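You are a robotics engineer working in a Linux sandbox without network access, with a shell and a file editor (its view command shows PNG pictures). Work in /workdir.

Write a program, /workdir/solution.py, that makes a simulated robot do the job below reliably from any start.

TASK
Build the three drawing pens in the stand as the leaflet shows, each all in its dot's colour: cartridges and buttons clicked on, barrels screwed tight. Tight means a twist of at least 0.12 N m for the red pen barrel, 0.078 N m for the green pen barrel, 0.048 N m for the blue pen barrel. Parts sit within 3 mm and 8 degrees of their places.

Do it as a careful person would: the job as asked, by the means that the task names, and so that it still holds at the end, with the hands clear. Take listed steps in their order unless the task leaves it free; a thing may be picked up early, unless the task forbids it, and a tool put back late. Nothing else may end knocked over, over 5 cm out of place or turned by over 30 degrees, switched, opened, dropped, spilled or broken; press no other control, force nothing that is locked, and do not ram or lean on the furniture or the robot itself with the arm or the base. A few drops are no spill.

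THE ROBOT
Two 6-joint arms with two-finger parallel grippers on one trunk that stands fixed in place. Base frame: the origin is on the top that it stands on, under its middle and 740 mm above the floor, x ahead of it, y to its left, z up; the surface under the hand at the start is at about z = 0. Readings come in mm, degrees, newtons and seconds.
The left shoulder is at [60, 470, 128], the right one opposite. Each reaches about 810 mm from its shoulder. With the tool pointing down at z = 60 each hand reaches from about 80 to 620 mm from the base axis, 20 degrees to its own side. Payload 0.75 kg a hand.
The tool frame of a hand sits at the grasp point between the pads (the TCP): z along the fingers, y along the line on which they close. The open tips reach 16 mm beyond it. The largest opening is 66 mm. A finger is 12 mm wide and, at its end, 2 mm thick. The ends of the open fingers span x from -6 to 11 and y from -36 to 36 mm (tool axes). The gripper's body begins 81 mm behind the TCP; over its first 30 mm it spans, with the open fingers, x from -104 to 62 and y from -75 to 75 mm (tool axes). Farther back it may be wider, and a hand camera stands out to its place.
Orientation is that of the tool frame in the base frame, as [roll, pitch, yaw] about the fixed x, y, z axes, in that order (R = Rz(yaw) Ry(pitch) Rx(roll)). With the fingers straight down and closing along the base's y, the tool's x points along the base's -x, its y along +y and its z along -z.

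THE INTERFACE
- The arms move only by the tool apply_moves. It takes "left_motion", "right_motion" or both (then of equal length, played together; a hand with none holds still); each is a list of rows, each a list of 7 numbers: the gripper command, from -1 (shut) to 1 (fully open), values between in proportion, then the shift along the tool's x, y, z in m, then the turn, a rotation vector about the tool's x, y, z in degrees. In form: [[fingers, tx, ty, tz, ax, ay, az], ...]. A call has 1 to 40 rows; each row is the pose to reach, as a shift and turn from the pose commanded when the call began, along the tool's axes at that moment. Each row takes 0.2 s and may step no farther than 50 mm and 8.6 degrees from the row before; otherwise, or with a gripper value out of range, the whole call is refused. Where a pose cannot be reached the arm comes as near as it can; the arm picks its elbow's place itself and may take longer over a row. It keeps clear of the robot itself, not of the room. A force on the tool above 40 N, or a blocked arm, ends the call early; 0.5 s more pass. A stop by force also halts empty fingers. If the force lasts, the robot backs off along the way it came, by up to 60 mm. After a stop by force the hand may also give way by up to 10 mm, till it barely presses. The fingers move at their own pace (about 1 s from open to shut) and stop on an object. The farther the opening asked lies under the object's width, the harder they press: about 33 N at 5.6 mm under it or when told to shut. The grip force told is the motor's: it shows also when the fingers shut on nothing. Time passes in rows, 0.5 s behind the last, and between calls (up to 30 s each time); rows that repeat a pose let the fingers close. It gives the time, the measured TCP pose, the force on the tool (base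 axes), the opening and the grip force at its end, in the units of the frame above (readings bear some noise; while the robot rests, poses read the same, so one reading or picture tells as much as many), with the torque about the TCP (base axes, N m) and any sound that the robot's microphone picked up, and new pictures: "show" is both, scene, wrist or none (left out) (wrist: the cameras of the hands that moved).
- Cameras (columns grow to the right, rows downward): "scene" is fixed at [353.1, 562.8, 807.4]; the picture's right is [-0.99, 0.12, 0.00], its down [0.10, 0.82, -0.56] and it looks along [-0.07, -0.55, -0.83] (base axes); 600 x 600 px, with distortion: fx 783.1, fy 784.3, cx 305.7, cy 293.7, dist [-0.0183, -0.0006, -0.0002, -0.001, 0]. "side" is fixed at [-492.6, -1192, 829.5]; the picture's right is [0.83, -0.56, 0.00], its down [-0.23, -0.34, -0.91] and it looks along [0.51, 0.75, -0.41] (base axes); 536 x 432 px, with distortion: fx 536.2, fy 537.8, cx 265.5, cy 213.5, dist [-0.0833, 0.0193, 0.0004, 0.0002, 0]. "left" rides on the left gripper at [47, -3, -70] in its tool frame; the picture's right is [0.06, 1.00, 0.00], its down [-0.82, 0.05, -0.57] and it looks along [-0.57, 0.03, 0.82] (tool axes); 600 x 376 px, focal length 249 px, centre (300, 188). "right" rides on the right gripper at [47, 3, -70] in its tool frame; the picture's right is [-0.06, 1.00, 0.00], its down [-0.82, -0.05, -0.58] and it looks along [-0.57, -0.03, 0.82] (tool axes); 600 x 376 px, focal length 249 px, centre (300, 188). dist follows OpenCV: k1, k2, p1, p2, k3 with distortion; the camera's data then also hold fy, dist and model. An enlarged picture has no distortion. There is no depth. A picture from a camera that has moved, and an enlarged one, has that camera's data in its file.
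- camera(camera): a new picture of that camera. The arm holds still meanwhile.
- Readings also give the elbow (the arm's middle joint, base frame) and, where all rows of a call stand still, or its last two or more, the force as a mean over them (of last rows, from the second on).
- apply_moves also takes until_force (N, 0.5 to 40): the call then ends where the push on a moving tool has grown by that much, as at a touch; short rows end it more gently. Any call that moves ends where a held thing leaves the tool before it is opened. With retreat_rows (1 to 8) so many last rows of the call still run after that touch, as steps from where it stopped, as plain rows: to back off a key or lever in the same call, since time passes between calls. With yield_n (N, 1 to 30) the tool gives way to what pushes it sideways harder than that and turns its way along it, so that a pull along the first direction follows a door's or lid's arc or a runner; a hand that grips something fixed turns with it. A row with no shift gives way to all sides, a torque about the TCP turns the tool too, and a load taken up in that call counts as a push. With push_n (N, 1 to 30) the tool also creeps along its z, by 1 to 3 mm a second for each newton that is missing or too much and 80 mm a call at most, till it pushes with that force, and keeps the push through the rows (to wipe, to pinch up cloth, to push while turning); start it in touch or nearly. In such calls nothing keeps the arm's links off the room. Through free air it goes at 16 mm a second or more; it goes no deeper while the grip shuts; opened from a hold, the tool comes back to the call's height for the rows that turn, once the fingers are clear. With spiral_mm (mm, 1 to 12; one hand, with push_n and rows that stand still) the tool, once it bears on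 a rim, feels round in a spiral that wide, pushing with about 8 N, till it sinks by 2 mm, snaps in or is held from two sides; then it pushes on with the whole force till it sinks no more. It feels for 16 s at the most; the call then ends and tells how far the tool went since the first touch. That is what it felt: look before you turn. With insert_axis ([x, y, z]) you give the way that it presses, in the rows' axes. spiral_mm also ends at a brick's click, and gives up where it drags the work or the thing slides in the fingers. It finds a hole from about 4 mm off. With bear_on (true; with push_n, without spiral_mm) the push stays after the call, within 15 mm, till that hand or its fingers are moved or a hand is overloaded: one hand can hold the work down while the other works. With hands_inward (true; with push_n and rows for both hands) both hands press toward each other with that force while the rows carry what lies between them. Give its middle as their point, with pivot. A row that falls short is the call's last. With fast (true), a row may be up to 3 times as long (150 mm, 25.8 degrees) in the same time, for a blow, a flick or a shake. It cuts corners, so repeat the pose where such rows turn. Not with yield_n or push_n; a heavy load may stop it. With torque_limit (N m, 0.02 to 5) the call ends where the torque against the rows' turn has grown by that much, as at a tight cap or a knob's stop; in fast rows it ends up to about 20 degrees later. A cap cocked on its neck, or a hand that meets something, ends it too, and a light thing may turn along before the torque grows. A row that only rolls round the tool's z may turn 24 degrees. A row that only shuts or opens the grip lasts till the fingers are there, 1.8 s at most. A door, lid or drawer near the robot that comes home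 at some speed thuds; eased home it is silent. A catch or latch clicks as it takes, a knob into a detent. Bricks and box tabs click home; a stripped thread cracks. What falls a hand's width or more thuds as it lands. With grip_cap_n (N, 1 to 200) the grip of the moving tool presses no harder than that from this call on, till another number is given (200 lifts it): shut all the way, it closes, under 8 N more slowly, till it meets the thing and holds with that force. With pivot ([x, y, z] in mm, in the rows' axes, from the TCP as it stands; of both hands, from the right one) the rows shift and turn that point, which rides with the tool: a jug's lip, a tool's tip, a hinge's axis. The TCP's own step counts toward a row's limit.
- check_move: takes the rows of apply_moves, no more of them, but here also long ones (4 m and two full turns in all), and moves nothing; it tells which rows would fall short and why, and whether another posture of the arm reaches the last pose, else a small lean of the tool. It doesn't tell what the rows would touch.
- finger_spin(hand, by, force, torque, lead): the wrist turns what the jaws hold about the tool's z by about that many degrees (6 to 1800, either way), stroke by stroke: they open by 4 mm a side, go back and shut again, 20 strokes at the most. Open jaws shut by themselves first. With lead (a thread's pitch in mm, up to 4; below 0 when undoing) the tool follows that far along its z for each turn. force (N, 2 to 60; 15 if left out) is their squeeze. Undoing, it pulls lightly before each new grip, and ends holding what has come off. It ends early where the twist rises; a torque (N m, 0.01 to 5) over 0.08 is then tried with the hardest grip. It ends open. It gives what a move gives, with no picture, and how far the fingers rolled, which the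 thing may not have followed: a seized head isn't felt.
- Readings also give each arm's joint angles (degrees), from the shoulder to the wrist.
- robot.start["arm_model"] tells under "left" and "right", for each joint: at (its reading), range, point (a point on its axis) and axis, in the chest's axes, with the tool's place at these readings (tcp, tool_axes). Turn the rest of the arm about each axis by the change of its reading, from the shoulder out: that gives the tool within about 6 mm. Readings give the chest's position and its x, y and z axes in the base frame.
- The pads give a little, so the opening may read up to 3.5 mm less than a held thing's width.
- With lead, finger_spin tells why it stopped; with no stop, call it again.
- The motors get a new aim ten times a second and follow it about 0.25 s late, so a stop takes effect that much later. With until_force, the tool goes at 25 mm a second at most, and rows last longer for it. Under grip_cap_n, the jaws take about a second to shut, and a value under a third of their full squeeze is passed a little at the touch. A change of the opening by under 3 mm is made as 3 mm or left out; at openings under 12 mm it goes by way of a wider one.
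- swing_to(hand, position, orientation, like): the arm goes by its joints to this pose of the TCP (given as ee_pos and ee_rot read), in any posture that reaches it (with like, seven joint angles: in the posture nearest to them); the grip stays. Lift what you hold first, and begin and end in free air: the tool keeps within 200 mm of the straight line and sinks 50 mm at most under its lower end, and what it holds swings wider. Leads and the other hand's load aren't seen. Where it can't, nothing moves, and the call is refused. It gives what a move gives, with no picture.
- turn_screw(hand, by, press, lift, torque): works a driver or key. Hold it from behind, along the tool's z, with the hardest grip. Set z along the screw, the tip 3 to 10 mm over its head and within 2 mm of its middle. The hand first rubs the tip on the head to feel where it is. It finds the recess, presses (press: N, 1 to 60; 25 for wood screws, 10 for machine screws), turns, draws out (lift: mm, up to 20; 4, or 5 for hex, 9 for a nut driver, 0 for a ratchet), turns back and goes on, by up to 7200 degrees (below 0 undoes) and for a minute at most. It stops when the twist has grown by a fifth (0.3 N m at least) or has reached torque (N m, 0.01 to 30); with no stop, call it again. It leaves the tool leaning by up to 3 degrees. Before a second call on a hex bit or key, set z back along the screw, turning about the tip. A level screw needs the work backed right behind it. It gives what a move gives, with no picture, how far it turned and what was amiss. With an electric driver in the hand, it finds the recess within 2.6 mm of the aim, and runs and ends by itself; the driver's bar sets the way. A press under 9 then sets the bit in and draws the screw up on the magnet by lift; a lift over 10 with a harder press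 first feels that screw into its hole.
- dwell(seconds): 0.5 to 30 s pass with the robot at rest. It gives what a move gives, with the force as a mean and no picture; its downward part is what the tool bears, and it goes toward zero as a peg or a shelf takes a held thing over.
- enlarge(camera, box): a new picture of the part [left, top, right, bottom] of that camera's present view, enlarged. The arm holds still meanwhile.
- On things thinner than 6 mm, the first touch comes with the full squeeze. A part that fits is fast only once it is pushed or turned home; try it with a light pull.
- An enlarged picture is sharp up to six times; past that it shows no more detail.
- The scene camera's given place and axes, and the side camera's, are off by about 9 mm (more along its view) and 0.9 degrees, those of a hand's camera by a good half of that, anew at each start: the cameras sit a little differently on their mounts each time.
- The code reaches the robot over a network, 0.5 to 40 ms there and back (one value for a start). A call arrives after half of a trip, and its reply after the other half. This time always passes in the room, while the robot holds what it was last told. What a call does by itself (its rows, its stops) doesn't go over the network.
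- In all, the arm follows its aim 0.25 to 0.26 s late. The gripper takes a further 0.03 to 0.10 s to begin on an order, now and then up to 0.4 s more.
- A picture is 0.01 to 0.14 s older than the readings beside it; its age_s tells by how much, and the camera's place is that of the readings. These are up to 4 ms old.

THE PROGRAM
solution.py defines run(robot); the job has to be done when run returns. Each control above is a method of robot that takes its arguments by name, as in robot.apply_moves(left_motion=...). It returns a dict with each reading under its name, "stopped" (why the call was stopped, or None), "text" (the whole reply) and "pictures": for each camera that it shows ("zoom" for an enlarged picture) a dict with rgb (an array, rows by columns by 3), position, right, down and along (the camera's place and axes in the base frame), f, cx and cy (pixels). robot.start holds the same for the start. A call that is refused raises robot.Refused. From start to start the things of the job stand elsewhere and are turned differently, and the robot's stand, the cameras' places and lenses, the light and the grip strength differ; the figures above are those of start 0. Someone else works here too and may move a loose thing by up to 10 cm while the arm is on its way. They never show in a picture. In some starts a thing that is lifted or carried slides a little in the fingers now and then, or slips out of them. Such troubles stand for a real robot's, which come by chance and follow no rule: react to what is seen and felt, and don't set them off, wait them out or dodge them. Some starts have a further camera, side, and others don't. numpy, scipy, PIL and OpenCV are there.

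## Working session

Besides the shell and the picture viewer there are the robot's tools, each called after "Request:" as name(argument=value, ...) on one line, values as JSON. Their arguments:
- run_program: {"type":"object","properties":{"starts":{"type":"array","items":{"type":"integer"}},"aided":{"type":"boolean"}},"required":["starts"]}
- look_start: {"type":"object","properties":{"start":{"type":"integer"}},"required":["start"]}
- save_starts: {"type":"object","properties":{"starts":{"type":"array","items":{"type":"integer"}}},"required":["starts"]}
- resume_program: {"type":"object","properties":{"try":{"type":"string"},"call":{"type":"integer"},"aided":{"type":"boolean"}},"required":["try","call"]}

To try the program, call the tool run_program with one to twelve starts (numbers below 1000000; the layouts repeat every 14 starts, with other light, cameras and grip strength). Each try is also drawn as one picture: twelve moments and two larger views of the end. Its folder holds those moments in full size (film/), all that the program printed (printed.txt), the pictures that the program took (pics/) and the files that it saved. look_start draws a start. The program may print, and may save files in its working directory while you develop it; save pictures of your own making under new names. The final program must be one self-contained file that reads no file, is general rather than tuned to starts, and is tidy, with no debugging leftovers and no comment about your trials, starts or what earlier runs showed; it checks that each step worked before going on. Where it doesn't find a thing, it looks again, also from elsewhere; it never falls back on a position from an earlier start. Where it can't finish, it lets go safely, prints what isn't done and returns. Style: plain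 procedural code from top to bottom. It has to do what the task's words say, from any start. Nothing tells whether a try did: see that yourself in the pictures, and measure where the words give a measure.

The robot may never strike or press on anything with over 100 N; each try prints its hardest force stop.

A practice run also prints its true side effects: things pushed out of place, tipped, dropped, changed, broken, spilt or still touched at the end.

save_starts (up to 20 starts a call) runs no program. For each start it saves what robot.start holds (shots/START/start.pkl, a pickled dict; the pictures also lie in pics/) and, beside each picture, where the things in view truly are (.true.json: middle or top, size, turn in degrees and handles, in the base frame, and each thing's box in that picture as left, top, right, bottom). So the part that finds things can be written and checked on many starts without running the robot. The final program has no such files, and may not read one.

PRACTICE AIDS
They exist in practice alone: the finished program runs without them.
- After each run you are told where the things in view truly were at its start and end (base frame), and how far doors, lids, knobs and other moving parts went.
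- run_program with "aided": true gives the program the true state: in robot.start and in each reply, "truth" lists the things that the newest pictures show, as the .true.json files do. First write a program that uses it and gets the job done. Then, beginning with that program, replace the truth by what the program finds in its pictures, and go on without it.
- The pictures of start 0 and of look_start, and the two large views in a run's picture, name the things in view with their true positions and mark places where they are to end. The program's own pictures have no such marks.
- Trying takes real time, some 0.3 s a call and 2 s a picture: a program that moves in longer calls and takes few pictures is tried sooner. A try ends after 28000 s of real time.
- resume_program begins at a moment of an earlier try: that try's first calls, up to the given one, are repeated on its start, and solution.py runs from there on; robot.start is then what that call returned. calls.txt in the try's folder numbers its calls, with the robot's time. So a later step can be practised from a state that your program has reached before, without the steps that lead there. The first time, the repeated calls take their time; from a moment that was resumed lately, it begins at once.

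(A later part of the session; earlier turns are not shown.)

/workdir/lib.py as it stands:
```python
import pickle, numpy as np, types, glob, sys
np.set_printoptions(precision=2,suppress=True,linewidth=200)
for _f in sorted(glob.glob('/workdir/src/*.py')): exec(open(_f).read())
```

Request:
run_program(starts=[108,110,111,112,113,114,115,120], aided=true)

```text
start 108: the program ran to its end; ended at 678 s after 308 calls; force stops 0; side effects: none; picture: runs/042_start108/film.png
truly, at the start (base frame, mm): red nib unit middle [304.0, 177.0, 20.0], turned 167.0 degrees; green nib unit middle [279.0, 87.0, 20.0], turned -136.0 degrees; blue nib unit middle [431.0, 310.0, 20.0], turned 100.0 degrees; red ink cartridge middle [395.0, 210.0, 40.0], turned -90.0 degrees; red pen barrel middle [395.0, -130.0, 55.0], turned -90.0 degrees; red end button middle [459.0, -292.0, 20.0], turned -100.0 degrees; green ink cartridge middle [395.0, 320.0, 40.0], turned -90.0 degrees; green pen barrel middle [395.0, -185.0, 55.0], turned -90.0 degrees; green end button middle [457.0, 57.0, 20.0], turned 146.0 degrees; blue ink cartridge middle [395.0, 265.0, 40.0], turned -90.0 degrees; blue pen barrel middle [395.0, -240.0, 55.0], turned -90.0 degrees; blue end button middle [204.0, -167.0, 20.0], turned 161.0 degrees
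truly, at the end (base frame, mm): red nib unit middle [353.0, 100.0, 47.0], turned 150.0 degrees; green nib unit middle [353.0, 40.0, 47.0], turned -148.0 degrees; blue nib unit middle [353.0, -20.0, 47.0], turned -30.0 degrees; red ink cartridge middle [395.0, 210.0, 40.0], turned -90.0 degrees; red pen barrel middle [395.0, -130.0, 55.0], turned -90.0 degrees; red end button middle [459.0, -292.0, 20.0], turned -100.0 degrees; green ink cartridge middle [395.0, 320.0, 40.0], turned -90.0 degrees; green pen barrel middle [395.0, -185.0, 55.0], turned -90.0 degrees; green end button middle [457.0, 57.0, 20.0], turned 146.0 degrees; blue ink cartridge middle [395.0, 265.0, 40.0], turned -90.0 degrees; blue pen barrel middle [395.0, -240.0, 55.0], turned -90.0 degrees; blue end button middle [204.0, -167.0, 20.0], turned 161.0 degrees
the red nib unit left the fingers
the green nib unit left the fingers
the blue nib unit left the fingers
Not built in: red cartridge, green cartridge, blue cartridge, red barrel, green barrel, blue barrel, red button, green button, blue button

start 110: the program ran to its end; ended at 839 s after 373 calls; force stops 0; side effects: none; picture: runs/042_start110/film.png
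truly, at the start (base frame, mm): red nib unit middle [490.0, 245.0, 20.0], turned 179.0 degrees; green nib unit middle [439.0, 18.0, 20.0], turned -167.0 degrees; blue nib unit middle [272.0, 64.0, 20.0], turned -41.0 degrees; red ink cartridge middle [395.0, 210.0, 40.0], turned -90.0 degrees; red pen barrel middle [395.0, -130.0, 55.0], turned -90.0 degrees; red end button middle [447.0, -295.0, 20.0], turned -47.0 degrees; green ink cartridge middle [395.0, 320.0, 40.0], turned -90.0 degrees; green pen barrel middle [395.0, -185.0, 55.0], turned -90.0 degrees; green end button middle [439.0, 108.0, 20.0], turned 3.0 degrees; blue ink cartridge middle [395.0, 265.0, 40.0], turned -90.0 degrees; blue pen barrel middle [395.0, -240.0, 55.0], turned -90.0 degrees; blue end button middle [477.0, -200.0, 20.0], turned 103.0 degrees; pen stand middle [345.0, 40.0, 30.0], turned -90.0 degrees
truly, at the end (base frame, mm): red nib unit middle [353.0, 100.0, 47.0], turned 30.0 degrees; green nib unit middle [353.0, 40.0, 47.0], turned 30.0 degrees; blue nib unit middle [353.0, -20.0, 47.0], turned -91.0 degrees; red ink cartridge middle [395.0, 210.0, 40.0], turned -90.0 degrees; red pen barrel middle [395.0, -130.0, 55.0], turned -90.0 degrees; red end button middle [447.0, -295.0, 20.0], turned -47.0 degrees; green ink cartridge middle [395.0, 320.0, 40.0], turned -90.0 degrees; green pen barrel middle [395.0, -185.0, 55.0], turned -90.0 degrees; green end button middle [439.0, 108.0, 20.0], turned 3.0 degrees; blue ink cartridge middle [395.0, 265.0, 40.0], turned -90.0 degrees; blue pen barrel middle [395.0, -240.0, 55.0], turned -90.0 degrees; blue end button middle [477.0, -200.0, 20.0], turned 103.0 degrees
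the red nib unit left the fingers
the green nib unit left the fingers
the blue nib unit left the fingers
the red nib unit is nowhere to be seen
Not built in: red cartridge, green cartridge, blue cartridge, red barrel, green barrel, blue barrel, red button, green button, blue button

start 111: the program ran to its end; ended at 599 s after 234 calls; force stops 0; side effects: none; picture: runs/042_start111/film.png
truly, at the start (base frame, mm): red nib unit middle [377.0, 169.0, 20.0], turned -31.0 degrees; green nib unit middle [278.0, -96.0, 20.0], turned -131.0 degrees; blue nib unit middle [205.0, 300.0, 20.0], turned 123.0 degrees; red ink cartridge middle [345.0, 210.0, 40.0], turned -90.0 degrees; red pen barrel middle [345.0, -130.0, 55.0], turned -90.0 degrees; red end button middle [147.0, -249.0, 20.0], turned 15.0 degrees; green ink cartridge middle [345.0, 320.0, 40.0], turned -90.0 degrees; green pen barrel middle [345.0, -185.0, 55.0], turned -90.0 degrees; green end button middle [403.0, -122.0, 20.0], turned -43.0 degrees; blue ink cartridge middle [345.0, 265.0, 40.0], turned -90.0 degrees; blue pen barrel middle [345.0, -240.0, 55.0], turned -90.0 degrees; blue end button middle [250.0, -283.0, 20.0], turned -65.0 degrees
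truly, at the end (base frame, mm): red nib unit middle [303.0, 100.0, 47.0], turned -150.0 degrees; green nib unit middle [303.0, 40.0, 47.0], turned 30.0 degrees; blue nib unit middle [303.0, -20.0, 47.0], turned -30.0 degrees; red ink cartridge middle [345.0, 210.0, 40.0], turned -90.0 degrees; red pen barrel middle [345.0, -130.0, 55.0], turned -90.0 degrees; red end button middle [147.0, -249.0, 20.0], turned 15.0 degrees; green ink cartridge middle [345.0, 320.0, 40.0], turned -90.0 degrees; green pen barrel middle [345.0, -185.0, 55.0], turned -90.0 degrees; green end button middle [403.0, -122.0, 20.0], turned -42.0 degrees; blue ink cartridge middle [345.0, 265.0, 40.0], turned -90.0 degrees; blue pen barrel middle [345.0, -240.0, 55.0], turned -90.0 degrees; blue end button middle [250.0, -283.0, 20.0], turned -65.0 degrees
the red nib unit left the fingers
the green nib unit left the fingers
the blue nib unit left the fingers
Not built in: red cartridge, green cartridge, blue cartridge, red barrel, green barrel, blue barrel, red button, green button, blue button

start 112: the program ran to its end; ended at 1241 s after 463 calls; force stops 0; side effects: none; picture: runs/042_start112/film.png
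truly, at the start (base frame, mm): red nib unit middle [450.0, 75.0, 20.0], turned 11.0 degrees; green nib unit middle [465.0, 19.0, 20.0], turned 137.0 degrees; blue nib unit middle [239.0, 184.0, 20.0], turned 83.0 degrees; red ink cartridge middle [395.0, 210.0, 40.0], turned -90.0 degrees; red pen barrel middle [395.0, -130.0, 55.0], turned -90.0 degrees; red end button middle [470.0, -221.0, 20.0], turned 113.0 degrees; green ink cartridge middle [395.0, 320.0, 40.0], turned -90.0 degrees; green pen barrel middle [395.0, -185.0, 55.0], turned -90.0 degrees; green end button middle [395.0, -101.0, 20.0], turned 107.0 degrees; blue ink cartridge middle [395.0, 265.0, 40.0], turned -90.0 degrees; blue pen barrel middle [395.0, -240.0, 55.0], turned -90.0 degrees; blue end button middle [432.0, -294.0, 20.0], turned 47.0 degrees; pen stand middle [345.0, 40.0, 30.0], turned -90.0 degrees
truly, at the end (base frame, mm): red nib unit middle [353.0, 100.0, 47.0], turned -151.0 degrees; green nib unit middle [354.0, 40.0, 53.0], turned 16.0 degrees; blue nib unit middle [353.0, -20.0, 47.0], turned -151.0 degrees; red ink cartridge middle [395.0, 210.0, 40.0], turned -90.0 degrees; red pen barrel middle [395.0, -130.0, 55.0], turned -90.0 degrees; red end button middle [470.0, -221.0, 20.0], turned 113.0 degrees; green ink cartridge middle [395.0, 320.0, 40.0], turned -90.0 degrees; green pen barrel middle [395.0, -185.0, 55.0], turned -90.0 degrees; green end button middle [395.0, -101.0, 20.0], turned 107.0 degrees; blue ink cartridge middle [395.0, 265.0, 40.0], turned -90.0 degrees; blue pen barrel middle [395.0, -240.0, 55.0], turned -90.0 degrees; blue end button middle [432.0, -294.0, 20.0], turned 47.0 degrees
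the red nib unit left the fingers
the green nib unit left the fingers
the blue nib unit left the fingers
the green nib unit is nowhere to be seen
Not built in: red cartridge, green cartridge, blue cartridge, red barrel, green barrel, blue barrel, red button, green button, blue button

start 113: the program ran to its end; ended at 675 s after 303 calls; force stops 0; side effects: none; picture: runs/042_start113/film.png
truly, at the start (base frame, mm): red nib unit middle [389.0, 254.0, 20.0], turned -163.0 degrees; green nib unit middle [424.0, 36.0, 20.0], turned -122.0 degrees; blue nib unit middle [337.0, 396.0, 8.0], turned -124.0 degrees; red ink cartridge middle [345.0, 210.0, 40.0], turned -90.0 degrees; red pen barrel middle [345.0, -130.0, 55.0], turned -90.0 degrees; red end button middle [387.0, -243.0, 20.0], turned 93.0 degrees; green ink cartridge middle [345.0, 320.0, 40.0], turned -90.0 degrees; green pen barrel middle [345.0, -185.0, 55.0], turned -90.0 degrees; green end button middle [366.0, -34.0, 20.0], turned 45.0 degrees; blue ink cartridge middle [345.0, 265.0, 40.0], turned -90.0 degrees; blue pen barrel middle [345.0, -240.0, 55.0], turned -90.0 degrees; blue end button middle [205.0, -112.0, 20.0], turned 12.0 degrees
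truly, at the end (base frame, mm): red nib unit middle [303.0, 100.0, 47.0], turned 150.0 degrees; green nib unit middle [303.0, 40.0, 47.0], turned 31.0 degrees; blue nib unit middle [303.0, -20.0, 47.0], turned 90.0 degrees; red ink cartridge middle [345.0, 210.0, 40.0], turned -90.0 degrees; red pen barrel middle [345.0, -130.0, 55.0], turned -90.0 degrees; red end button middle [387.0, -243.0, 20.0], turned 94.0 degrees; green ink cartridge middle [345.0, 320.0, 40.0], turned -90.0 degrees; green pen barrel middle [345.0, -185.0, 55.0], turned -90.0 degrees; green end button middle [366.0, -34.0, 20.0], turned 45.0 degrees; blue ink cartridge middle [345.0, 265.0, 40.0], turned -90.0 degrees; blue pen barrel middle [345.0, -240.0, 55.0], turned -90.0 degrees; blue end button middle [205.0, -112.0, 20.0], turned 12.0 degrees
the red nib unit left the fingers
the green nib unit left the fingers
the blue nib unit left the fingers
Not built in: red cartridge, green cartridge, blue cartridge, red barrel, green barrel, blue barrel, red button, green button, blue button

start 114: the program ran to its end; ended at 1329 s after 453 calls; force stops 0; side effects: none; picture: runs/042_start114/film.png
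truly, at the start (base frame, mm): red nib unit middle [432.0, 145.0, 20.0], turned -61.0 degrees; green nib unit middle [444.0, -8.0, 20.0], turned -51.0 degrees; blue nib unit middle [358.0, 292.0, 20.0], turned -102.0 degrees; red ink cartridge middle [395.0, 210.0, 40.0], turned -90.0 degrees; red pen barrel middle [395.0, -130.0, 55.0], turned -90.0 degrees; red end button middle [438.0, -284.0, 20.0], turned -98.0 degrees; green ink cartridge middle [395.0, 320.0, 40.0], turned -90.0 degrees; green pen barrel middle [395.0, -185.0, 55.0], turned -90.0 degrees; green end button middle [448.0, -54.0, 20.0], turned -60.0 degrees; blue ink cartridge middle [395.0, 265.0, 40.0], turned -90.0 degrees; blue pen barrel middle [395.0, -240.0, 55.0], turned -90.0 degrees; blue end button middle [349.0, -242.0, 20.0], turned -50.0 degrees; pen stand middle [345.0, 40.0, 30.0], turned -90.0 degrees; pen parts board middle [345.0, 40.0, 19.0], turned -90.0 degrees; drawing pen set leaflet middle [610.0, 40.0, 133.0], turned -90.0 degrees
truly, at the end (base frame, mm): red nib unit middle [353.0, 100.0, 47.0], turned 30.0 degrees; green nib unit middle [353.0, 40.0, 47.0], turned 30.0 degrees; blue nib unit middle [354.0, -20.0, 53.0], turned -18.0 degrees; red ink cartridge middle [395.0, 210.0, 40.0], turned -90.0 degrees; red pen barrel middle [395.0, -130.0, 55.0], turned -90.0 degrees; red end button middle [438.0, -284.0, 20.0], turned -98.0 degrees; green ink cartridge middle [395.0, 320.0, 40.0], turned -90.0 degrees; green pen barrel middle [395.0, -185.0, 55.0], turned -90.0 degrees; green end button middle [448.0, -54.0, 20.0], turned -60.0 degrees; blue ink cartridge middle [395.0, 265.0, 40.0], turned -90.0 degrees; blue pen barrel middle [395.0, -240.0, 55.0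], turned -90.0 degrees; blue end button middle [349.0, -242.0, 20.0], turned -50.0 degrees
the red nib unit left the fingers
the green nib unit left the fingers
the blue nib unit left the fingers
the blue nib unit is nowhere to be seen
the blue nib unit is nowhere to be seen
the blue nib unit is nowhere to be seen
the blue nib unit is nowhere to be seen
Not built in: blue nib unit, red cartridge, green cartridge, blue cartridge, red barrel, green barrel, blue barrel, red button, green button, blue button

start 115: the program ran to its end; ended at 570 s after 244 calls; force stops 0; side effects: none; picture: runs/042_start115/film.png
truly, at the start (base frame, mm): red nib unit middle [416.0, 100.0, 20.0], turned 135.0 degrees; green nib unit middle [339.0, 174.0, 20.0], turned 11.0 degrees; blue nib unit middle [222.0, 320.0, 20.0], turned 57.0 degrees; red ink cartridge middle [395.0, 210.0, 40.0], turned -90.0 degrees; red pen barrel middle [395.0, -130.0, 55.0], turned -90.0 degrees; red end button middle [413.0, -286.0, 20.0], turned 52.0 degrees; green ink cartridge middle [395.0, 320.0, 40.0], turned -90.0 degrees; green pen barrel middle [395.0, -185.0, 55.0], turned -90.0 degrees; green end button middle [337.0, -171.0, 20.0], turned -13.0 degrees; blue ink cartridge middle [395.0, 265.0, 40.0], turned -90.0 degrees; blue pen barrel middle [395.0, -240.0, 55.0], turned -90.0 degrees; blue end button middle [237.0, -260.0, 20.0], turned -31.0 degrees; pen stand middle [345.0, 40.0, 30.0], turned -90.0 degrees; pen parts board middle [345.0, 40.0, 19.0], turned -90.0 degrees
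truly, at the end (base frame, mm): red nib unit middle [353.0, 100.0, 47.0], turned 30.0 degrees; green nib unit middle [353.0, 40.0, 47.0], turned 29.0 degrees; blue nib unit middle [353.0, -20.0, 47.0], turned -90.0 degrees; red ink cartridge middle [395.0, 210.0, 40.0], turned -90.0 degrees; red pen barrel middle [395.0, -130.0, 55.0], turned -90.0 degrees; red end button middle [413.0, -286.0, 20.0], turned 52.0 degrees; green ink cartridge middle [395.0, 320.0, 40.0], turned -90.0 degrees; green pen barrel middle [395.0, -185.0, 55.0], turned -90.0 degrees; green end button middle [337.0, -171.0, 20.0], turned -13.0 degrees; blue ink cartridge middle [395.0, 265.0, 40.0], turned -90.0 degrees; blue pen barrel middle [395.0, -240.0, 55.0], turned -90.0 degrees; blue end button middle [237.0, -260.0, 20.0], turned -31.0 degrees
the red nib unit left the fingers
the green nib unit left the fingers
the blue nib unit left the fingers
Not built in: red cartridge, green cartridge, blue cartridge, red barrel, green barrel, blue barrel, red button, green button, blue button

start 120: the program ran to its end; ended at 938 s after 394 calls; force stops 0; side effects: none; picture: runs/042_start120/film.png
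truly, at the start (base frame, mm): red nib unit middle [277.0, 109.0, 20.0], turned -87.0 degrees; green nib unit middle [461.0, 297.0, 20.0], turned -40.0 degrees; blue nib unit middle [196.0, 372.0, 20.0], turned -17.0 degrees; red ink cartridge middle [395.0, 260.0, 40.0], turned -90.0 degrees; red pen barrel middle [395.0, -80.0, 55.0], turned -90.0 degrees; red end button middle [209.0, -150.0, 20.0], turned 63.0 degrees; green ink cartridge middle [395.0, 370.0, 40.0], turned -90.0 degrees; green pen barrel middle [395.0, -135.0, 55.0], turned -90.0 degrees; green end button middle [493.0, 122.0, 20.0], turned 89.0 degrees; blue ink cartridge middle [395.0, 315.0, 40.0], turned -90.0 degrees; blue pen barrel middle [395.0, -190.0, 55.0], turned -90.0 degrees; blue end button middle [365.0, -264.0, 7.0], turned 179.0 degrees
truly, at the end (base frame, mm): red nib unit middle [353.0, 150.0, 47.0], turned -151.0 degrees; green nib unit middle [353.0, 90.0, 47.0], turned -150.0 degrees; blue nib unit middle [353.0, 30.0, 47.0], turned 30.0 degrees; red ink cartridge middle [395.0, 260.0, 40.0], turned -90.0 degrees; red pen barrel middle [395.0, -80.0, 55.0], turned -90.0 degrees; red end button middle [209.0, -150.0, 20.0], turned 63.0 degrees; green ink cartridge middle [395.0, 370.0, 40.0], turned -90.0 degrees; green pen barrel middle [395.0, -135.0, 55.0], turned -90.0 degrees; green end button middle [493.0, 122.0, 20.0], turned 89.0 degrees; blue ink cartridge middle [395.0, 315.0, 40.0], turned -90.0 degrees; blue pen barrel middle [395.0, -190.0, 55.0], turned -90.0 degrees; blue end button middle [365.0, -264.0, 7.0], turned 179.0 degrees
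the red nib unit left the fingers
the green nib unit left the fingers
the blue nib unit left the fingers
the red nib unit is nowhere to be seen
the red nib unit is nowhere to be seen
Not built in: red cartridge, green cartridge, blue cartridge, red barrel, green barrel, blue barrel, red button, green button, blue button
```

```bash
cd /workdir && python3 - <<'E'
import pickle,glob,numpy as np,re
for s in (108,110,111,112,113,114,115,120):
    seen={}
    for f in sorted(glob.glob(f'/workdir/runs/042_start{s}/k*_rest*.pkl')):
        d=pickle.load(open(f,'rb'))
        g=d['guesses'][0][0] if d['guesses'] else None
        if not g or g[1]!='nib unit' or not d['parts'][g].begun: continue
        t=d['truth'].get(g[0]+' nib unit')
        if not t: continue
        k=(g[0],tuple(t['centre']),t['yaw'],t['tilt']); seen.setdefault(k,[]).append(f[-14:-10]+('*' if f.endswith('2.pkl') else ''))
    for k,v in seen.items(): print(s,k,len(v),v[:3])
E
awk '/RELEASE green/{p=1} p{print}' runs/042_start112/log.txt | grep -v "clear hand" | sed 's/nib unit //; s/ o \[[^]]*\] / /' | cut -c1-140 | tail -22
```

```text
108 ('red', (353.0, 100.0, 53.0), 154.0, 6) 2 ['0212', '0227*']
108 ('green', (353.0, 40.0, 54.0), 54.0, 12) 6 ['0213', '0217', '0220']
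108 ('blue', (353.0, -20.0, 47.0), -30.0, 0) 1 ['0214']
110 ('red', (353.0, 100.0, 54.0), -122.0, 11) 6 ['0206', '0211', '0214']
110 ('green', (328.0, 37.0, 56.0), -162.0, 90) 2 ['0207', '0250*']
110 ('blue', (353.0, -20.0, 47.0), -90.0, 0) 3 ['0208', '0289*', '0293*']
110 ('red', (353.0, 100.0, 54.0), -123.0, 11) 3 ['0333', '0337*', '0340*']
111 ('red', (303.0, 100.0, 47.0), -150.0, 0) 2 ['0228', '0233*']
111 ('green', (303.0, 40.0, 47.0), 30.0, 0) 1 ['0229']
111 ('blue', (303.0, -20.0, 47.0), -30.0, 0) 1 ['0230']
112 ('red', (354.0, 100.0, 53.0), -157.0, 12) 5 ['0217', '0222', '0227']
112 ('green', (354.0, 40.0, 54.0), 15.0, 14) 6 ['0218', '0223', '0228']
112 ('blue', (353.0, -20.0, 54.0), -106.0, 12) 7 ['0219', '0224', '0229']
112 ('green', (354.0, 40.0, 54.0), 16.0, 14) 8 ['0316', '0320', '0326']
112 ('blue', (353.0, -20.0, 54.0), -105.0, 12) 11 ['0317', '0321', '0327']
113 ('red', (303.0, 99.0, 53.0), -143.0, 11) 6 ['0203', '0209', '0212']
113 ('green', (303.0, 40.0, 47.0), 30.0, 0) 2 ['0204', '0264*']
113 ('blue', (303.0, -20.0, 47.0), 90.0, 0) 1 ['0205']
114 ('red', (353.0, 100.0, 47.0), 30.0, 0) 2 ['0200', '0248*']
114 ('green', (353.0, 40.0, 47.0), 30.0, 0) 1 ['0201']
114 ('blue', (354.0, -20.0, 53.0), -18.0, 14) 28 ['0202', '0205', '0208']
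115 ('red', (353.0, 100.0, 47.0), 30.0, 0) 1 ['0205']
115 ('green', (353.0, 40.0, 47.0), 30.0, 0) 2 ['0206', '0211*']
115 ('blue', (353.0, -20.0, 47.0), -90.0, 0) 1 ['0207']
120 ('red', (353.0, 150.0, 54.0), -130.0, 10) 18 ['0211', '0222', '0228']
120 ('blue', (354.0, 30.0, 53.0), 24.0, 11) 6 ['0212', '0216', '0223']
120 ('green', (353.0, 90.0, 47.0), -150.0, 0) 1 ['0215']
[371 t980] SETBACK in finish the green is nowhere to be seen
[373 t984] BEGIN blue nib unit
[377 t1000]   rest green mid [10.6  1.1 49.9] ax [ 0.  -0.1] head -62 sc 26 sh [0.64] shift [ 0. -0.]
[378 t1000]   rest blue mid [  9.2 -55.7  54. ] ax [0.3 0.3] head 40 sc 12 sh [0.49] shift [0. 0.]
[381 t1006]   rest blue mid [  8.4 -60.6  58. ] ax [0.2 0.1] head 20 sc 10 sh [0.42] shift [0. 0.]
[386 t1026]   rest blue mid [  7.3 -62.8  50. ] ax [ 0.5 -0.1] head -8 sc 33 sh [0.61] shift [0. 0.]
[420 t1162]   rest blue mid [  9.3 -57.   58. ] ax [ 1.3 -0.8] head -31 sc 43 sh [0.64] shift [0. 0.]
[420 t1162] searched, missing []
[420 t1162] plan blue right build merit -4.5 tilt 50 q [ 72.  48.  59. -44.  89. -68.] cpu 0.0
[424 t1171]   rest blue mid [  8.8 -58.9  55.2] ax [7.9 8.1] head 46 sc 141 sh [0.8  0.91] shift [ 0.  -0.  -0.2  1.8]
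[424 t1171] plan blue right build merit -4.7 tilt 45 q [ 71.  47.  60. -39.  87. -70.] cpu 0.0
[427 t1178]   rest blue mid [  8.5 -58.8  55.2] ax [7.8 8.2] head 46 sc 146 sh [0.68 0.91] shift [ 0.   0.  -0.6  1.8]
[436 t1189] picked 15.9
[441 t1205]   post [-0.7  -0.66 -0.28] dist 190 cpu 0.7
[444 t1206]   hand blue mid [  6.8 -59.6  94.6] ax [ 1.  -0.6] head -31 sc 123 sh [0.78 0.88] shift [-0.3 -0.1 -0.   0. ] cut [ 1.5  0.3  1.
[449 t1211]   peck IN n 5 [-0.4 -0.6  2.8] [0.2 1.1]
[453 t1215]   press False n 4 [ 0.  -0.   2.4] [-0.7  0.4]
[459 t1220]   pen blue mid [  7.9 -60.   50. ] ax [-0.1 -0.1] head -154 sc 129 sh [0.87 0.89] shift [-0.2 -0.2 -0.  -0. ] [1.0, 0.3]
[459 t1220]   inspect 0.0
[459 t1220] DONE blue nib unit
[459 t1220] BEGIN green nib unit
[459 t1220] DONE green nib unit
```

```bash
cd /workdir && cat build.sh && wc -l src/*.py && cat off.py && cat tmp_t.py && ls runs | tail -20
```

```text
#!/bin/bash
cd /workdir; if [ -z "$1" ]; then cat src/*.py > solution.py; else cat src/*.py exp/hooks.py "$@" > solution.py; fi; python3 -m py_compile solution.py
  424 src/a_base.py
  360 src/b_calib.py
  338 src/c_parts.py
  181 src/e_plan.py
  482 src/f_work.py
   79 src/g_run.py
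 1864 total
exec(open('/workdir/lib.py').read())
import json,time,os
NM={"nib unit":"nib unit","cartridge":"ink cartridge","barrel":"pen barrel","button":"end button"}
def stand_of(s): s%=14; return np.array([295 if s in(1,5,13) else 345,90 if s==8 else 40,0.])
def truth_of(s): return {t['name']:t for f in glob.glob(f'/workdir/shots/{s%14}/pics/*.true.json') for t in json.load(open(f))['things']}
def load_layout(s):
    st=pickle.load(open(f'/workdir/shots/{s}/start.pkl','rb')); job.robot=types.SimpleNamespace(start=st)
    T=truth_of(s); S=stand_of(s); job.stand=frame(S); job.parts={}; job.order=COLOURS
    job.arms=[make_arm(x) for x in('left','right')]
    for a in job.arms: apply_errors(a,np.zeros(18))
    for sh in SHAPES:
        for c in COLOURS:
            t=T.get(c+' '+NM[sh.kind]); P=None
            if t:
                C=np.array(t['centre'])-S
                if t['tilt']>45: P=frame(C,(0,0,t['yaw']+180))@pitch(180-t['tilt'] if t['tilt']!=90 else 90)@frame((0,0,-(sh.low+sh.high)/2)); P[2,3]+=-0.5*(sh is NIB)
                else: P=frame((C[0],C[1],t['foot_top_z'][0]))
            job.parts[c,sh.kind]=Record(shape=sh,colour=c,name=c+' '+sh.kind,pose=P,truth=t,last_seen=None,begun=False,done=False,shifted=False,seated=False,view=None)
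def load_job(path):
    job.__dict__.update(pickle.load(open(path,'rb')))
    for p in job.parts.values(): p.shape=[s for s in SHAPES if s.kind==p.shape.kind][0]
def load_keep(f):
    d=pickle.load(open(f,'rb')); job.parts=d['parts']; job.order=d['order']
    for p in job.parts.values(): p.shape=[s for s in SHAPES if s.kind==p.shape][0]
    for v in d['views']: v.rgb=cv2.imdecode(v.rgb,1)
    job.arms=[Record(held=l and l[0] and (job.parts[l[0][0]],l[0][1]),T=l and l[1],opening=l and l[2]) for l in d['loads']]
    global tool_pose; tool_pose=lambda arm,q=None: arm.T
    return d
def draw(view,part,pose,text=''):
    im=np.ascontiguousarray(view.rgb[...,::-1])
    if pose is not None:
        loads=[b for a in job.arms if a.held is not None and a.held[0] is not part for b in boxes_round(a.held[0].shape,a.T@a.held[1])]
        solids=np.vstack([box_planes(obstacles([o for o in job.parts.values() if o is part or (o.begun and o.colour==part.colour and o.shape.seat<part.shape.seat)])),view.hands]+([box_planes(stack(loads))] if loads else []))
        for skin,pts,n in outline(part.shape,pose,view):
            if len(pts):
                W=carry(pose,pts); hid=blocked(view.pose[:3,3],W,solids)
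                for p,h in zip(project(view,W),hid): cv2.circle(im,(int((p[0]-.5)*16),int((p[1]-.5)*16)),20,(128,128,128) if h else (255,255,0),-1,cv2.LINE_AA,4)
    cv2.putText(im,text,(4,370),0,.55,(0,0,0),3); cv2.putText(im,text,(4,370),0,.55,(0,255,255),1); return im
def sheet(ims,out='v/a.png',cols=4,w=450):
    ims=[cv2.resize(i,(w,int(w*376/600)),interpolation=cv2.INTER_AREA) for i in ims]; ims+=[ims[0]*0]*(-len(ims)%cols)
    cv2.imwrite(out,np.vstack([np.hstack(ims[i:i+cols]) for i in range(0,len(ims),cols)]))
def brief(fit):
    if not hasattr(fit,'part'): return 'nothing'
    P=fit.pose; return '%s mid %s head %.0f tilt %.0f score %.0f share %.2f'%(fit.part.name,np.round(middle_of(fit.part.shape,P),1),bearing(P[:3,2]),angle_between(P[:3,2],np.array([0,0,1.])),fit.score,fit.share)

def show(files,out='v/a.png',cols=4,w=480):
    ims=[]
    for f in files:
        d=load_keep(f)
        for v in d['views']: ims.append(draw(v,d['out'] and job.parts[d['out'][0]],d['out'][1] if d['out'] else None,f.split('start')[1][:-4]))
    sheet(ims,out,cols,w)
def kf(run,s,*ns): return [f for n in ns for f in sorted(glob.glob(f'/workdir/runs/{run:03d}_start{s}/k{n:04d}_*.pkl'))]
def diag(view,part,pose,text=''):
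    im=np.ascontiguousarray((16*np.sqrt(view.rgb[...,::-1].astype(np.float32))).clip(0,255).astype(np.uint8))
    loads=[b for a in job.arms if a.held is not None and a.held[0] is not part for b in boxes_round(a.held[0].shape,a.T@a.held[1])]
    solids=np.vstack([box_planes(obstacles([o for o in job.parts.values() if o is part or (o.begun and o.colour==part.colour and o.shape.seat<part.shape.seat)])),view.hands]+([box_planes(stack(loads))] if loads else []))
    scale=view.f/norm(middle_of(part.shape,pose)-view.pose[:3,3])
    for skin,pts,n in outline(part.shape,pose,view):
        if len(pts):
            W=carry(pose,pts); hid=blocked(view.pose[:3,3],W,solids); px=project(view,W)
            off,there=edges_across(view,part.colour if skin=='colour' else skin,px,n,max(.8*scale,2.),scale)
            for p,h,o,t in zip(px,hid,off,there):
                c=(128,128,128) if h else (255,0,255) if not t else (255,255,0) if abs(o)<.4*scale+.4 else (0,255,255)
                cv2.circle(im,(int((p[0]-.5)*16),int((p[1]-.5)*16)),20,c,-1,cv2.LINE_AA,4)
    cv2.putText(im,text,(4,370),0,.55,(0,0,0),3); cv2.putText(im,text,(4,370),0,.55,(0,255,255),1); return im
def showd(files,out='v/a.png',cols=3,w=600,nv=2):
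    ims=[]
    for f in files:
        d=load_keep(f)
        for v in d['views'][:nv]: ims.append(diag(v,job.parts[d['out'][0]],d['out'][1],f.split('start')[1][:-4]))
    sheet(ims,out,cols,w)
exec(open('/workdir/off.py').read())
ims=[]
for f in sorted(glob.glob('/workdir/runs/041_start108/k0[23]*_rest1.pkl'))[:12]:
    d=load_keep(f); part=job.parts['blue','nib unit']; v=d['views'][0]; job.stand=frame((345,40,0))
    bl=blobs(v,'blue'); t=time.time()
    g=[(part,p) for _,p in d['guesses']]+[(part,toppled(part,h)@spin(a)) for h in range(0,360,30) for a in(0,30)]
    fit=fit_resting([v],g); c=carry(fit.pose,(0,0,7.5))
    print(f[-15:],np.round(c,1),'tilt %.0f head %.0f share %.2f score %.0f'%(angle_between(fit.pose[:3,2],np.array([0,0,1.])),bearing(fit.pose[:3,2]),fit.share,fit.score),fit.whole,'%.1fs'%(time.time()-t))
041_start100
041_start101
041_start102
041_start103
041_start104
041_start106
041_start107
041_start108
041_start109
041_start97
041_start98
041_start99
042_start108
042_start110
042_start111
042_start112
042_start113
042_start114
042_start115
042_start120
```

```bash
cd /workdir && cat src/c_parts.py
```

```text
# ---------------------------------------------------------------- the parts

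def piece(skin, *rings, corners=24):
    """A convex piece of a part, from the (z, radius) of its rings."""
    turns = np.radians(90 + np.arange(corners) * 360 / corners)
    points = np.vstack([np.c_[radius * np.cos(turns), radius * np.sin(turns), np.full(corners, z)]
                        for z, radius in rings])
    return Record(skin=skin, points=points, middle=(rings[0][0] + rings[-1][0]) / 2)


ANY_TILT = (0, 15, 30, 45, 50, -15, -30, -60)

# seat:    the height of the part's origin once it is built in
# lead_in: how far above its seat the part is clear of what it goes on
# entry:   how far above its seat it can land on a rim; sink: how much lower it has to be to count as entered
# tilts, heights: the hand's tilts and the heights on the part at which it is held to be built in
NIB = Record(kind="nib unit", low=-20.0, high=35.0, middle=11.0, radius=8.7, rest=7.5,
             seat=39.0, lead_in=29.0, entry=9.0, sink=1.4, push=9, clicks=False, proud=1.5,
             tilts=(45, 50), heights=(16.5,), spare_heights=(11.0, 6.0, 16.0),
             bounds=((-20, 0, 4.5), (0, 22, 8.2), (22, 35, 4.5)),
             pieces=(piece("colour", (0, 7.3), (1.5, 8.66), (22, 8.66), corners=6),
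                     piece("black", (-14, 1.5), (-5.5, 4.7), (0, 5.2)), piece("black", (22, 4.8), (28, 4.8)),
                     piece("black", (28, 2.3), (34, 2.3), (35, 1.5))))
CARTRIDGE = Record(kind="cartridge", low=0.0, high=48.0, middle=28.0, radius=4.5, rest=4.5,
                   seat=67.0, lead_in=7.0, entry=7.0, sink=1.0, push=15, clicks=True, proud=1.5,
                   tilts=ANY_TILT, heights=(34.0,), spare_heights=(24.0, 34.0, 14.0),
                   bounds=((0, 48, 4.5),),
                   pieces=(piece("colour", (8, 4.4), (46, 4.4), (48, 2.8)), piece("pale", (0, 4.4), (8, 4.4))))
BARREL = Record(kind="barrel", low=0.0, high=78.0, middle=38.0, radius=7.0, rest=7.0,
                seat=61.0, lead_in=54.0, entry=54.0, sink=2.5, push=6, clicks=False, proud=7.5,
                tilts=ANY_TILT, heights=(56.0,), spare_heights=(39.0, 25.0, 53.0),
                bounds=((0, 78, 7.0),),
                pieces=(piece("colour", (4, 7.0), (72, 7.0)), piece("pale", (0, 7.0), (4, 7.0)),
                        piece("black", (72, 4.3), (76.7, 4.3), (78, 3.0))))
BUTTON = Record(kind="button", low=0.0, high=15.0, middle=7.5, radius=7.0, rest=7.0,
                seat=133.0, lead_in=6.0, entry=6.0, sink=2.0, push=9, clicks=True, proud=1.5,
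                tilts=ANY_TILT, heights=(9.5, 12.0), spare_heights=(7.5, 11.0),
                bounds=((0, 15, 7.0),),
                pieces=(piece("colour", (0, 7.1), (13.5, 7.1), (15, 5.9)), piece("black", (-0.1, 4.5))))
SHAPES = (NIB, CARTRIDGE, BARREL, BUTTON)

# How far a part may be from where it is expected: along, then about its own x, y and z.
STANDING = np.array([5, 5, 0.7, 0.7, 0.7, 0.01])
LYING = np.array([0.7, 5, 5, 20, 2, 0.01])
LEANING = np.array([5, 5, 5, 15, 15, 15])
NARROW = (2.0, 1.5, 1.0)  # how far from an outline edges are sought, round by round, when the pose is nearly known


def lying(shape, middle, heading):
    """The pose of a part that lies on its side, with its upper end toward the heading."""
    place = (middle[0], middle[1], floor_at(middle) + shape.rest)
    return frame(place, (0, 0, heading)) @ pitch(90) @ frame((0, 0, -shape.middle))


def toppled(part, heading):
    """The pose of a nib unit that leans toward the heading, with its tip in its socket."""
    return frame((*seat_of(part)[:2, 3], STAND_TOP - 2.4), (0, 0, heading)) @ pitch(42) @ frame((0, 0, 9.2))


def is_lying(pose):
    return abs(pose[2, 2]) < 0.8


def flipped(shape, pose):
    return pose @ frame((0, 0, shape.middle)) @ pitch(180) @ frame((0, 0, -shape.middle))


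def middle_of(shape, pose):
    return carry(pose, (0, 0, shape.middle))


def corners_of(shape, pose):
    return carry(pose, np.vstack([body.points[::3] for body in shape.pieces]))


def seat_of(part):
    return frame((SOCKET_X, ROWS[job.order.index(part.colour)], part.shape.seat), (0, 0, 30))


def in_place(part):
    """Whether the part is one that needs no click and stands on its seat."""
    offset = part.pose[:3, 3] - seat_of(part)[:3, 3]
    return not part.shape.clicks and part.pose[2, 2] > 0.98 and norm(offset[:2]) < 6 and offset[2] < part.shape.proud


def part_below(part):
    stage = [shape.kind for shape in SHAPES].index(part.shape.kind)
    return job.parts[part.colour, SHAPES[stage - 1].kind] if stage else None


def missing():
    held = [arm.held[0] for arm in job.arms if arm.held is not None]
    return [part for part in job.parts.values() if part.pose is None and not any(part is load for load in held)]


# ---------------------------------------------------------------- fitting a part to pictures

def outline(shape, pose, view):
    """For each piece, points a millimetre apart on its outline, and their normals into the piece."""
    eye = carry(inv(pose), view.pose[:3, 3])
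    step = view.f / norm(eye - (0, 0, shape.middle))
    hulls = []
    for body in shape.pieces:
        pixels = project(view, carry(pose, body.points))
        order = cv2.convexHull(pixels.astype(np.float32), returnPoints=False).ravel()
        sides = pixels[np.roll(order, -1)] - pixels[order]
        hulls.append(Record(body=body, order=order, pixels=pixels[order], lengths=norm(sides, axis=1),
                            inward=unit(sides)[:, ::-1] * (-1, 1)))
    for hull in hulls:
        run = np.r_[0, np.cumsum(hull.lengths)]
        places = np.arange(step / 2, run[-1], step)
        side = np.searchsorted(run, places) - 1
        share = ((places - run[side]) / hull.lengths[side])[:, None]
        corners = hull.body.points[hull.order]
        points = corners[side] * (1 - share) + np.roll(corners, -1, axis=0)[side] * share
        pixels = project(view, carry(pose, points))
        free = np.ones(len(points), bool)
        for other in hulls:
            inside = ((pixels[:, None] - other.pixels) * other.inward).sum(2).min(1) > -0.3 * step
            beyond = (eye[2] - points[:, 2]) * (other.body.middle - hull.body.middle) > 0
            free &= ~(inside & beyond)
        yield hull.body.skin, points[free], hull.inward[side][free]


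def find_edges(part, pose, view, solids, shift, width):
    """The picture's edges within width of the part's outline, how much of that shows, and where it is coloured."""
    eye = view.pose[:3, 3]
    scale = view.f / norm(middle_of(part.shape, pose) - eye)
    found, tints, in_sight, cut_off = [np.zeros((0, 8))], [], 0, 0
    for skin, points, normals in outline(part.shape, pose, view):
        placed = carry(pose, points)
        pixels = project(view, placed) + (shift[:2] + shift[2] * normals) * scale
        framed = in_picture(view, pixels) & ~blocked(eye, placed, view.hands)
        shown = framed & ~blocked(eye, placed, solids)
        in_sight, cut_off = in_sight + shown.sum(), cut_off + (~framed).sum()
        if shown.any():
            points, pixels, normals = points[shown], pixels[shown], normals[shown]
            offsets, there = edges_across(view, part.colour if skin == "colour" else skin, pixels, normals,
                                          max(width * scale, 2.0), scale)
            found.append(np.c_[points, pixels + offsets[:, None] * normals, normals, offsets][there])
            if skin == "colour":
                within = pixels[:, None] + np.array([[1.5], [3.0]]) * scale * normals[:, None]
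                tints += list(sample(layer(view, part.colour), within).max(1) > 0.06)
    found = np.vstack(found)
    return Record(points=found[:, :3], pixels=found[:, 3:5], normals=found[:, 5:7], scale=scale, in_sight=in_sight,
                  cut_off=cut_off, agreeing=(np.abs(found[:, 7]) < 0.4 * scale + 0.4).sum(), tints=tints)


def fit_part(part, views, guess, spread, pivot=None, widths=(4.0, 2.5, 1.5, 1.0)):
    """Moves the part about a point on its axis until its outline lies on the pictures' edges.

    In each picture the outline may also be shifted a little, and narrowed by blur.
    """
    loads = [box for arm in job.arms if arm.held is not None and arm.held[0] is not part
             for box in boxes_round(arm.held[0].shape, load_pose(arm))]
    solids = box_planes(obstacles([other for other in job.parts.values() if other is part or (
        other.begun and other.colour == part.colour and other.shape.seat < part.shape.seat)]))
    solids = np.vstack([solids, box_planes(stack(loads))]) if loads else solids
    about = frame((0, 0, part.shape.middle if pivot is None else pivot))
    spread = np.r_[spread, np.ravel([(view.doubt, view.doubt, 0.12) for view in views])]

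    def placed(values):
        return guess @ about @ nudge(values[:6]) @ inv(about)

    def edges_at(values, width):
        return [find_edges(part, placed(values), view, solids, shift, width)
                for view, shift in zip(views, values[6:].reshape(-1, 3))]

    def misses(values):
        pose = placed(values)
        return np.concatenate([(((project(view, carry(pose, edge.points)) - edge.pixels) / edge.scale + shift[:2])
                                * edge.normals).sum(1) + shift[2]
                               for view, edge, shift in zip(views, edges, values[6:].reshape(-1, 3))])

    change = np.zeros(len(spread))
    for reach in widths:
        edges = edges_at(change, reach)
        change = robust_fit(misses, change, spread, max(0.2, reach / 4))[0]
    edges = edges_at(change, 0.8)
    agreeing, in_sight, cut_off = np.array([(edge.agreeing, edge.in_sight, edge.cut_off) for edge in edges]).T
    coloured = min(2 * np.mean(sum((edge.tints for edge in edges), [True])), 1.0)
    share = agreeing.sum() / (in_sight.sum() + 4)
    return Record(part=part, pose=placed(change), share=share, score=agreeing.sum() * coloured * share ** 2,
                  shares=(agreeing + 3) / (in_sight + 6), whole=cut_off.sum() < 0.2 * in_sight.sum(),
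                  shifts=change[6:].reshape(-1, 3)[:, :2])


NO_FIT = Record(share=0, score=0, shares=np.zeros(1), whole=False)


def best_fit(fits):
    return max(fits, key=lambda fit: fit.score, default=NO_FIT)


def fit_resting(views, guesses):
    """The best of the guesses (part, pose) for a part that stands or lies; with two views it may also lean."""
    def refit(part, pose, **options):
        fit = fit_part(part, views, pose, LYING if is_lying(pose) else STANDING, **options)
        fit.score *= 1.25 if pose[2, 2] > 0.8 else 1.0
        return fit

    rough = sorted((refit(*guess, widths=(5.0, 3.0)) for guess in guesses), key=lambda fit: -fit.score)[:4]
    fits = [refit(fit.part, pose) for fit in rough for pose in (fit.pose, flipped(fit.part.shape, fit.pose))
            if pose is fit.pose or is_lying(pose) or fit.part.shape is BUTTON]
    fits += [refit(*guess, widths=NARROW) for guess in guesses[:1]]
    for fit in sorted(fits, key=lambda fit: -fit.score)[:3]:
        if best_fit(fits).share < 0.8:
            fits += [refit(fit.part, frame(1.5 * spin(turn)[:3, 0]) @ fit.pose, widths=NARROW)
                     for turn in range(0, 360, 60)]
    firm = best_fit(fits)
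    if len(views) < 2 or not fits or firm.shares.min() > 0.85:
        return firm
    seen = best_fit(fit_part(fit.part, views[:1], fit.pose, LEANING) for fit in fits)
    nearer = unit(views[0].pose[:3, 3] - middle_of(seen.part.shape, seen.pose))
    leaning = best_fit(fit_part(seen.part, views, frame(step * nearer) @ seen.pose, LEANING, widths=(5, 4, 3, 2, 1))
                       for step in (-5, 0, 5, 10, 15))
    return leaning if leaning.score > 1.3 * firm.score else firm


# ---------------------------------------------------------------- finding the parts

def guesses_for(part, view, blob):
    """Poses of the part that would show as this patch of colour."""
    shape, centre = part.shape, blob.mean(0)
    poses = []
    for level in {top for *_, top in FIXTURES}:
        upright, flat = on_level(view, centre, level + shape.middle), on_level(view, blob, level + shape.rest)
        if floor_at(upright) == level and shape is not NIB:
            poses.append(frame(upright - (0, 0, shape.middle)))
        if floor_at(flat.mean(0)) == level:
            longest = bearing(np.linalg.eigh(np.cov(flat[:, :2].T))[1][:, 1])
            turns = range(0, 180, 30) if shape is NIB or shape is BUTTON else (0,)
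            poses += [lying(shape, flat.mean(0), longest + turn) for turn in turns]
    places = [frame(hole) for hole in RACK_HOLES if shape is CARTRIDGE or shape is BARREL]
    places += [raised(seat_of(part), rise) for rise in (0, 4, 8) if part.begun]
    places += [toppled(part, heading) @ spin(turn) for heading in range(0, 360, 30) for turn in (0, 30)
               if part.begun and shape is NIB]
    for pose in places:
        middle = middle_of(shape, pose)
        if norm(on_level(view, centre, middle[2]) - middle) < 30:
            poses.append(pose)
    return [(part, pose) for pose in poses]


def unexplained(view, colour, blob):
    """What is left of a patch without the dots and the parts whose places are known."""
    known = [corners_of(part.shape, part.pose) for part in job.parts.values()
             if part.colour == colour and part.pose is not None]
    known.append(piece(colour, (0, 9.0)).points + DOTS[job.order.index(colour)])
    mask = np.zeros(view.rgb.shape[:2], np.uint8)
    for points in known:
        cv2.fillConvexPoly(mask, cv2.convexHull(project(view, points).astype(np.int32)), 1)
    columns, rows = blob.astype(int).T
    return blob[cv2.dilate(mask, np.ones((7, 7), np.uint8))[rows, columns] == 0]


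def spot_parts(arm):
    """Takes a close look at each patch of colour in the hand's view that may be a missing part."""
    view = snap(arm)[0]
    gauge(arm, view)
    eye, screens = view.pose[:3, 3], np.vstack([box_planes(stack([leaflet_box()])), view.hands])
    for colour in COLOURS:
        for blob in blobs(view, colour):
            wanted = [part for part in missing() if part.colour == colour]
            blob = unexplained(view, colour, blob)
            if not wanted or len(blob) < 14 or not in_picture(view, blob).all():
                continue
            spots = on_level(view, blob, BOARD_TOP + 7)
            spot = spots.mean(0)
            if norm(spot - eye) > 480 or np.ptp(spots, axis=0).max() > 170 or blocked(eye, spot[None], screens)[0]:
                continue
            close = zoom(arm.side, view, spots, 22.0)
            fit = fit_resting([close], [guess for part in wanted for guess in guesses_for(part, view, blob)])
            if fit.whole and fit.share > 0.62 and fit.score > 20:
                fit.part.pose, fit.part.view = fit.pose, close
    return view


def lookouts(spots):
    """Postures from which a hand looks down on the table, each with the spots that it sees well from there."""
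    found, solids = [], box_planes(obstacles())
    for arm, x, y in itertools.product(job.arms, (-90, 70), (-280, -100, 100, 280)):
        steep = [q for q, way in viewpoints(arm, np.array([x, y, BOARD_TOP]), 290, 70.0) if way[2] < -0.8]
        for q in steep[::len(steep) // 20 + 1]:
            tool = tool_pose(arm, q)
            eye = carry(tool, arm.mount[:3, 3])
            seen = in_field(tool @ arm.mount, spots) & (norm(spots - eye, axis=1) < 420)
            seen &= unit(spots - eye)[:, 2] < -0.65
            seen[seen] = ~blocked(eye, spots[seen], np.vstack([solids, hand_planes(tool, FULL_OPENING - 12)]))
            found.append(Record(arm=arm, q=q, seen=seen))
    return found


def search():
    """Looks over the table from place to place, first round where a part was lost, until none is missing."""
    spots = np.array([(x, y, floor_at((x, y)) + 10) for x in range(-250, 160, 25) for y in range(-450, 451, 25)])
    weights = np.where(spots[:, 2] > BOARD_TOP, 1.0, 0.2)
    for part in missing():
        if part.last_seen is not None:
            weights += 12 * np.exp(-norm(spots[:, :2] - part.last_seen[:2], axis=1) / 70)
    options = lookouts(spots)
    for _ in range(14):
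        if not missing():
            return
        best = max(options, key=lambda o: weights[o.seen].sum() * (1 - 0.1 * effort(o.arm, o.q)))
        options = [o for o in options if o.arm is not best.arm or np.abs(o.q - best.q).max() > 12]
        weights[best.seen] *= 0.2
        park(other_arm(best.arm))
        best.arm.grip = FULL_OPENING
        travel(best.arm, best.q, 45.0)
        spot_parts(best.arm)


def lose(part, pose):
    part.last_seen, part.pose, part.view = middle_of(part.shape, pose), None, None


def look_again(arm, part):
    """Measures a resting part from close by, together with the picture that it was found in; else looks round."""
    close = look_at([arm], corners_of(part.shape, part.pose))[0][0]
    close.doubt = 0.3
    guesses = [(part, part.pose)]
    for blob in blobs(close, part.colour)[:1]:
        guesses += guesses_for(part, close, blob[::5])
    if part.view is not None:
        part.view.doubt = 2.0
        fit = fit_resting([close, part.view], guesses)
        if fit.shares.min() > 0.45 and fit.score > 15:
            part.pose = fit.pose
            return
    fit = fit_resting([close], guesses)
    if fit.share > 0.5 and fit.score > 15:
        part.pose, part.view = fit.pose, close
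    else:
        lose(part, part.pose)
        spot_parts(arm)
```

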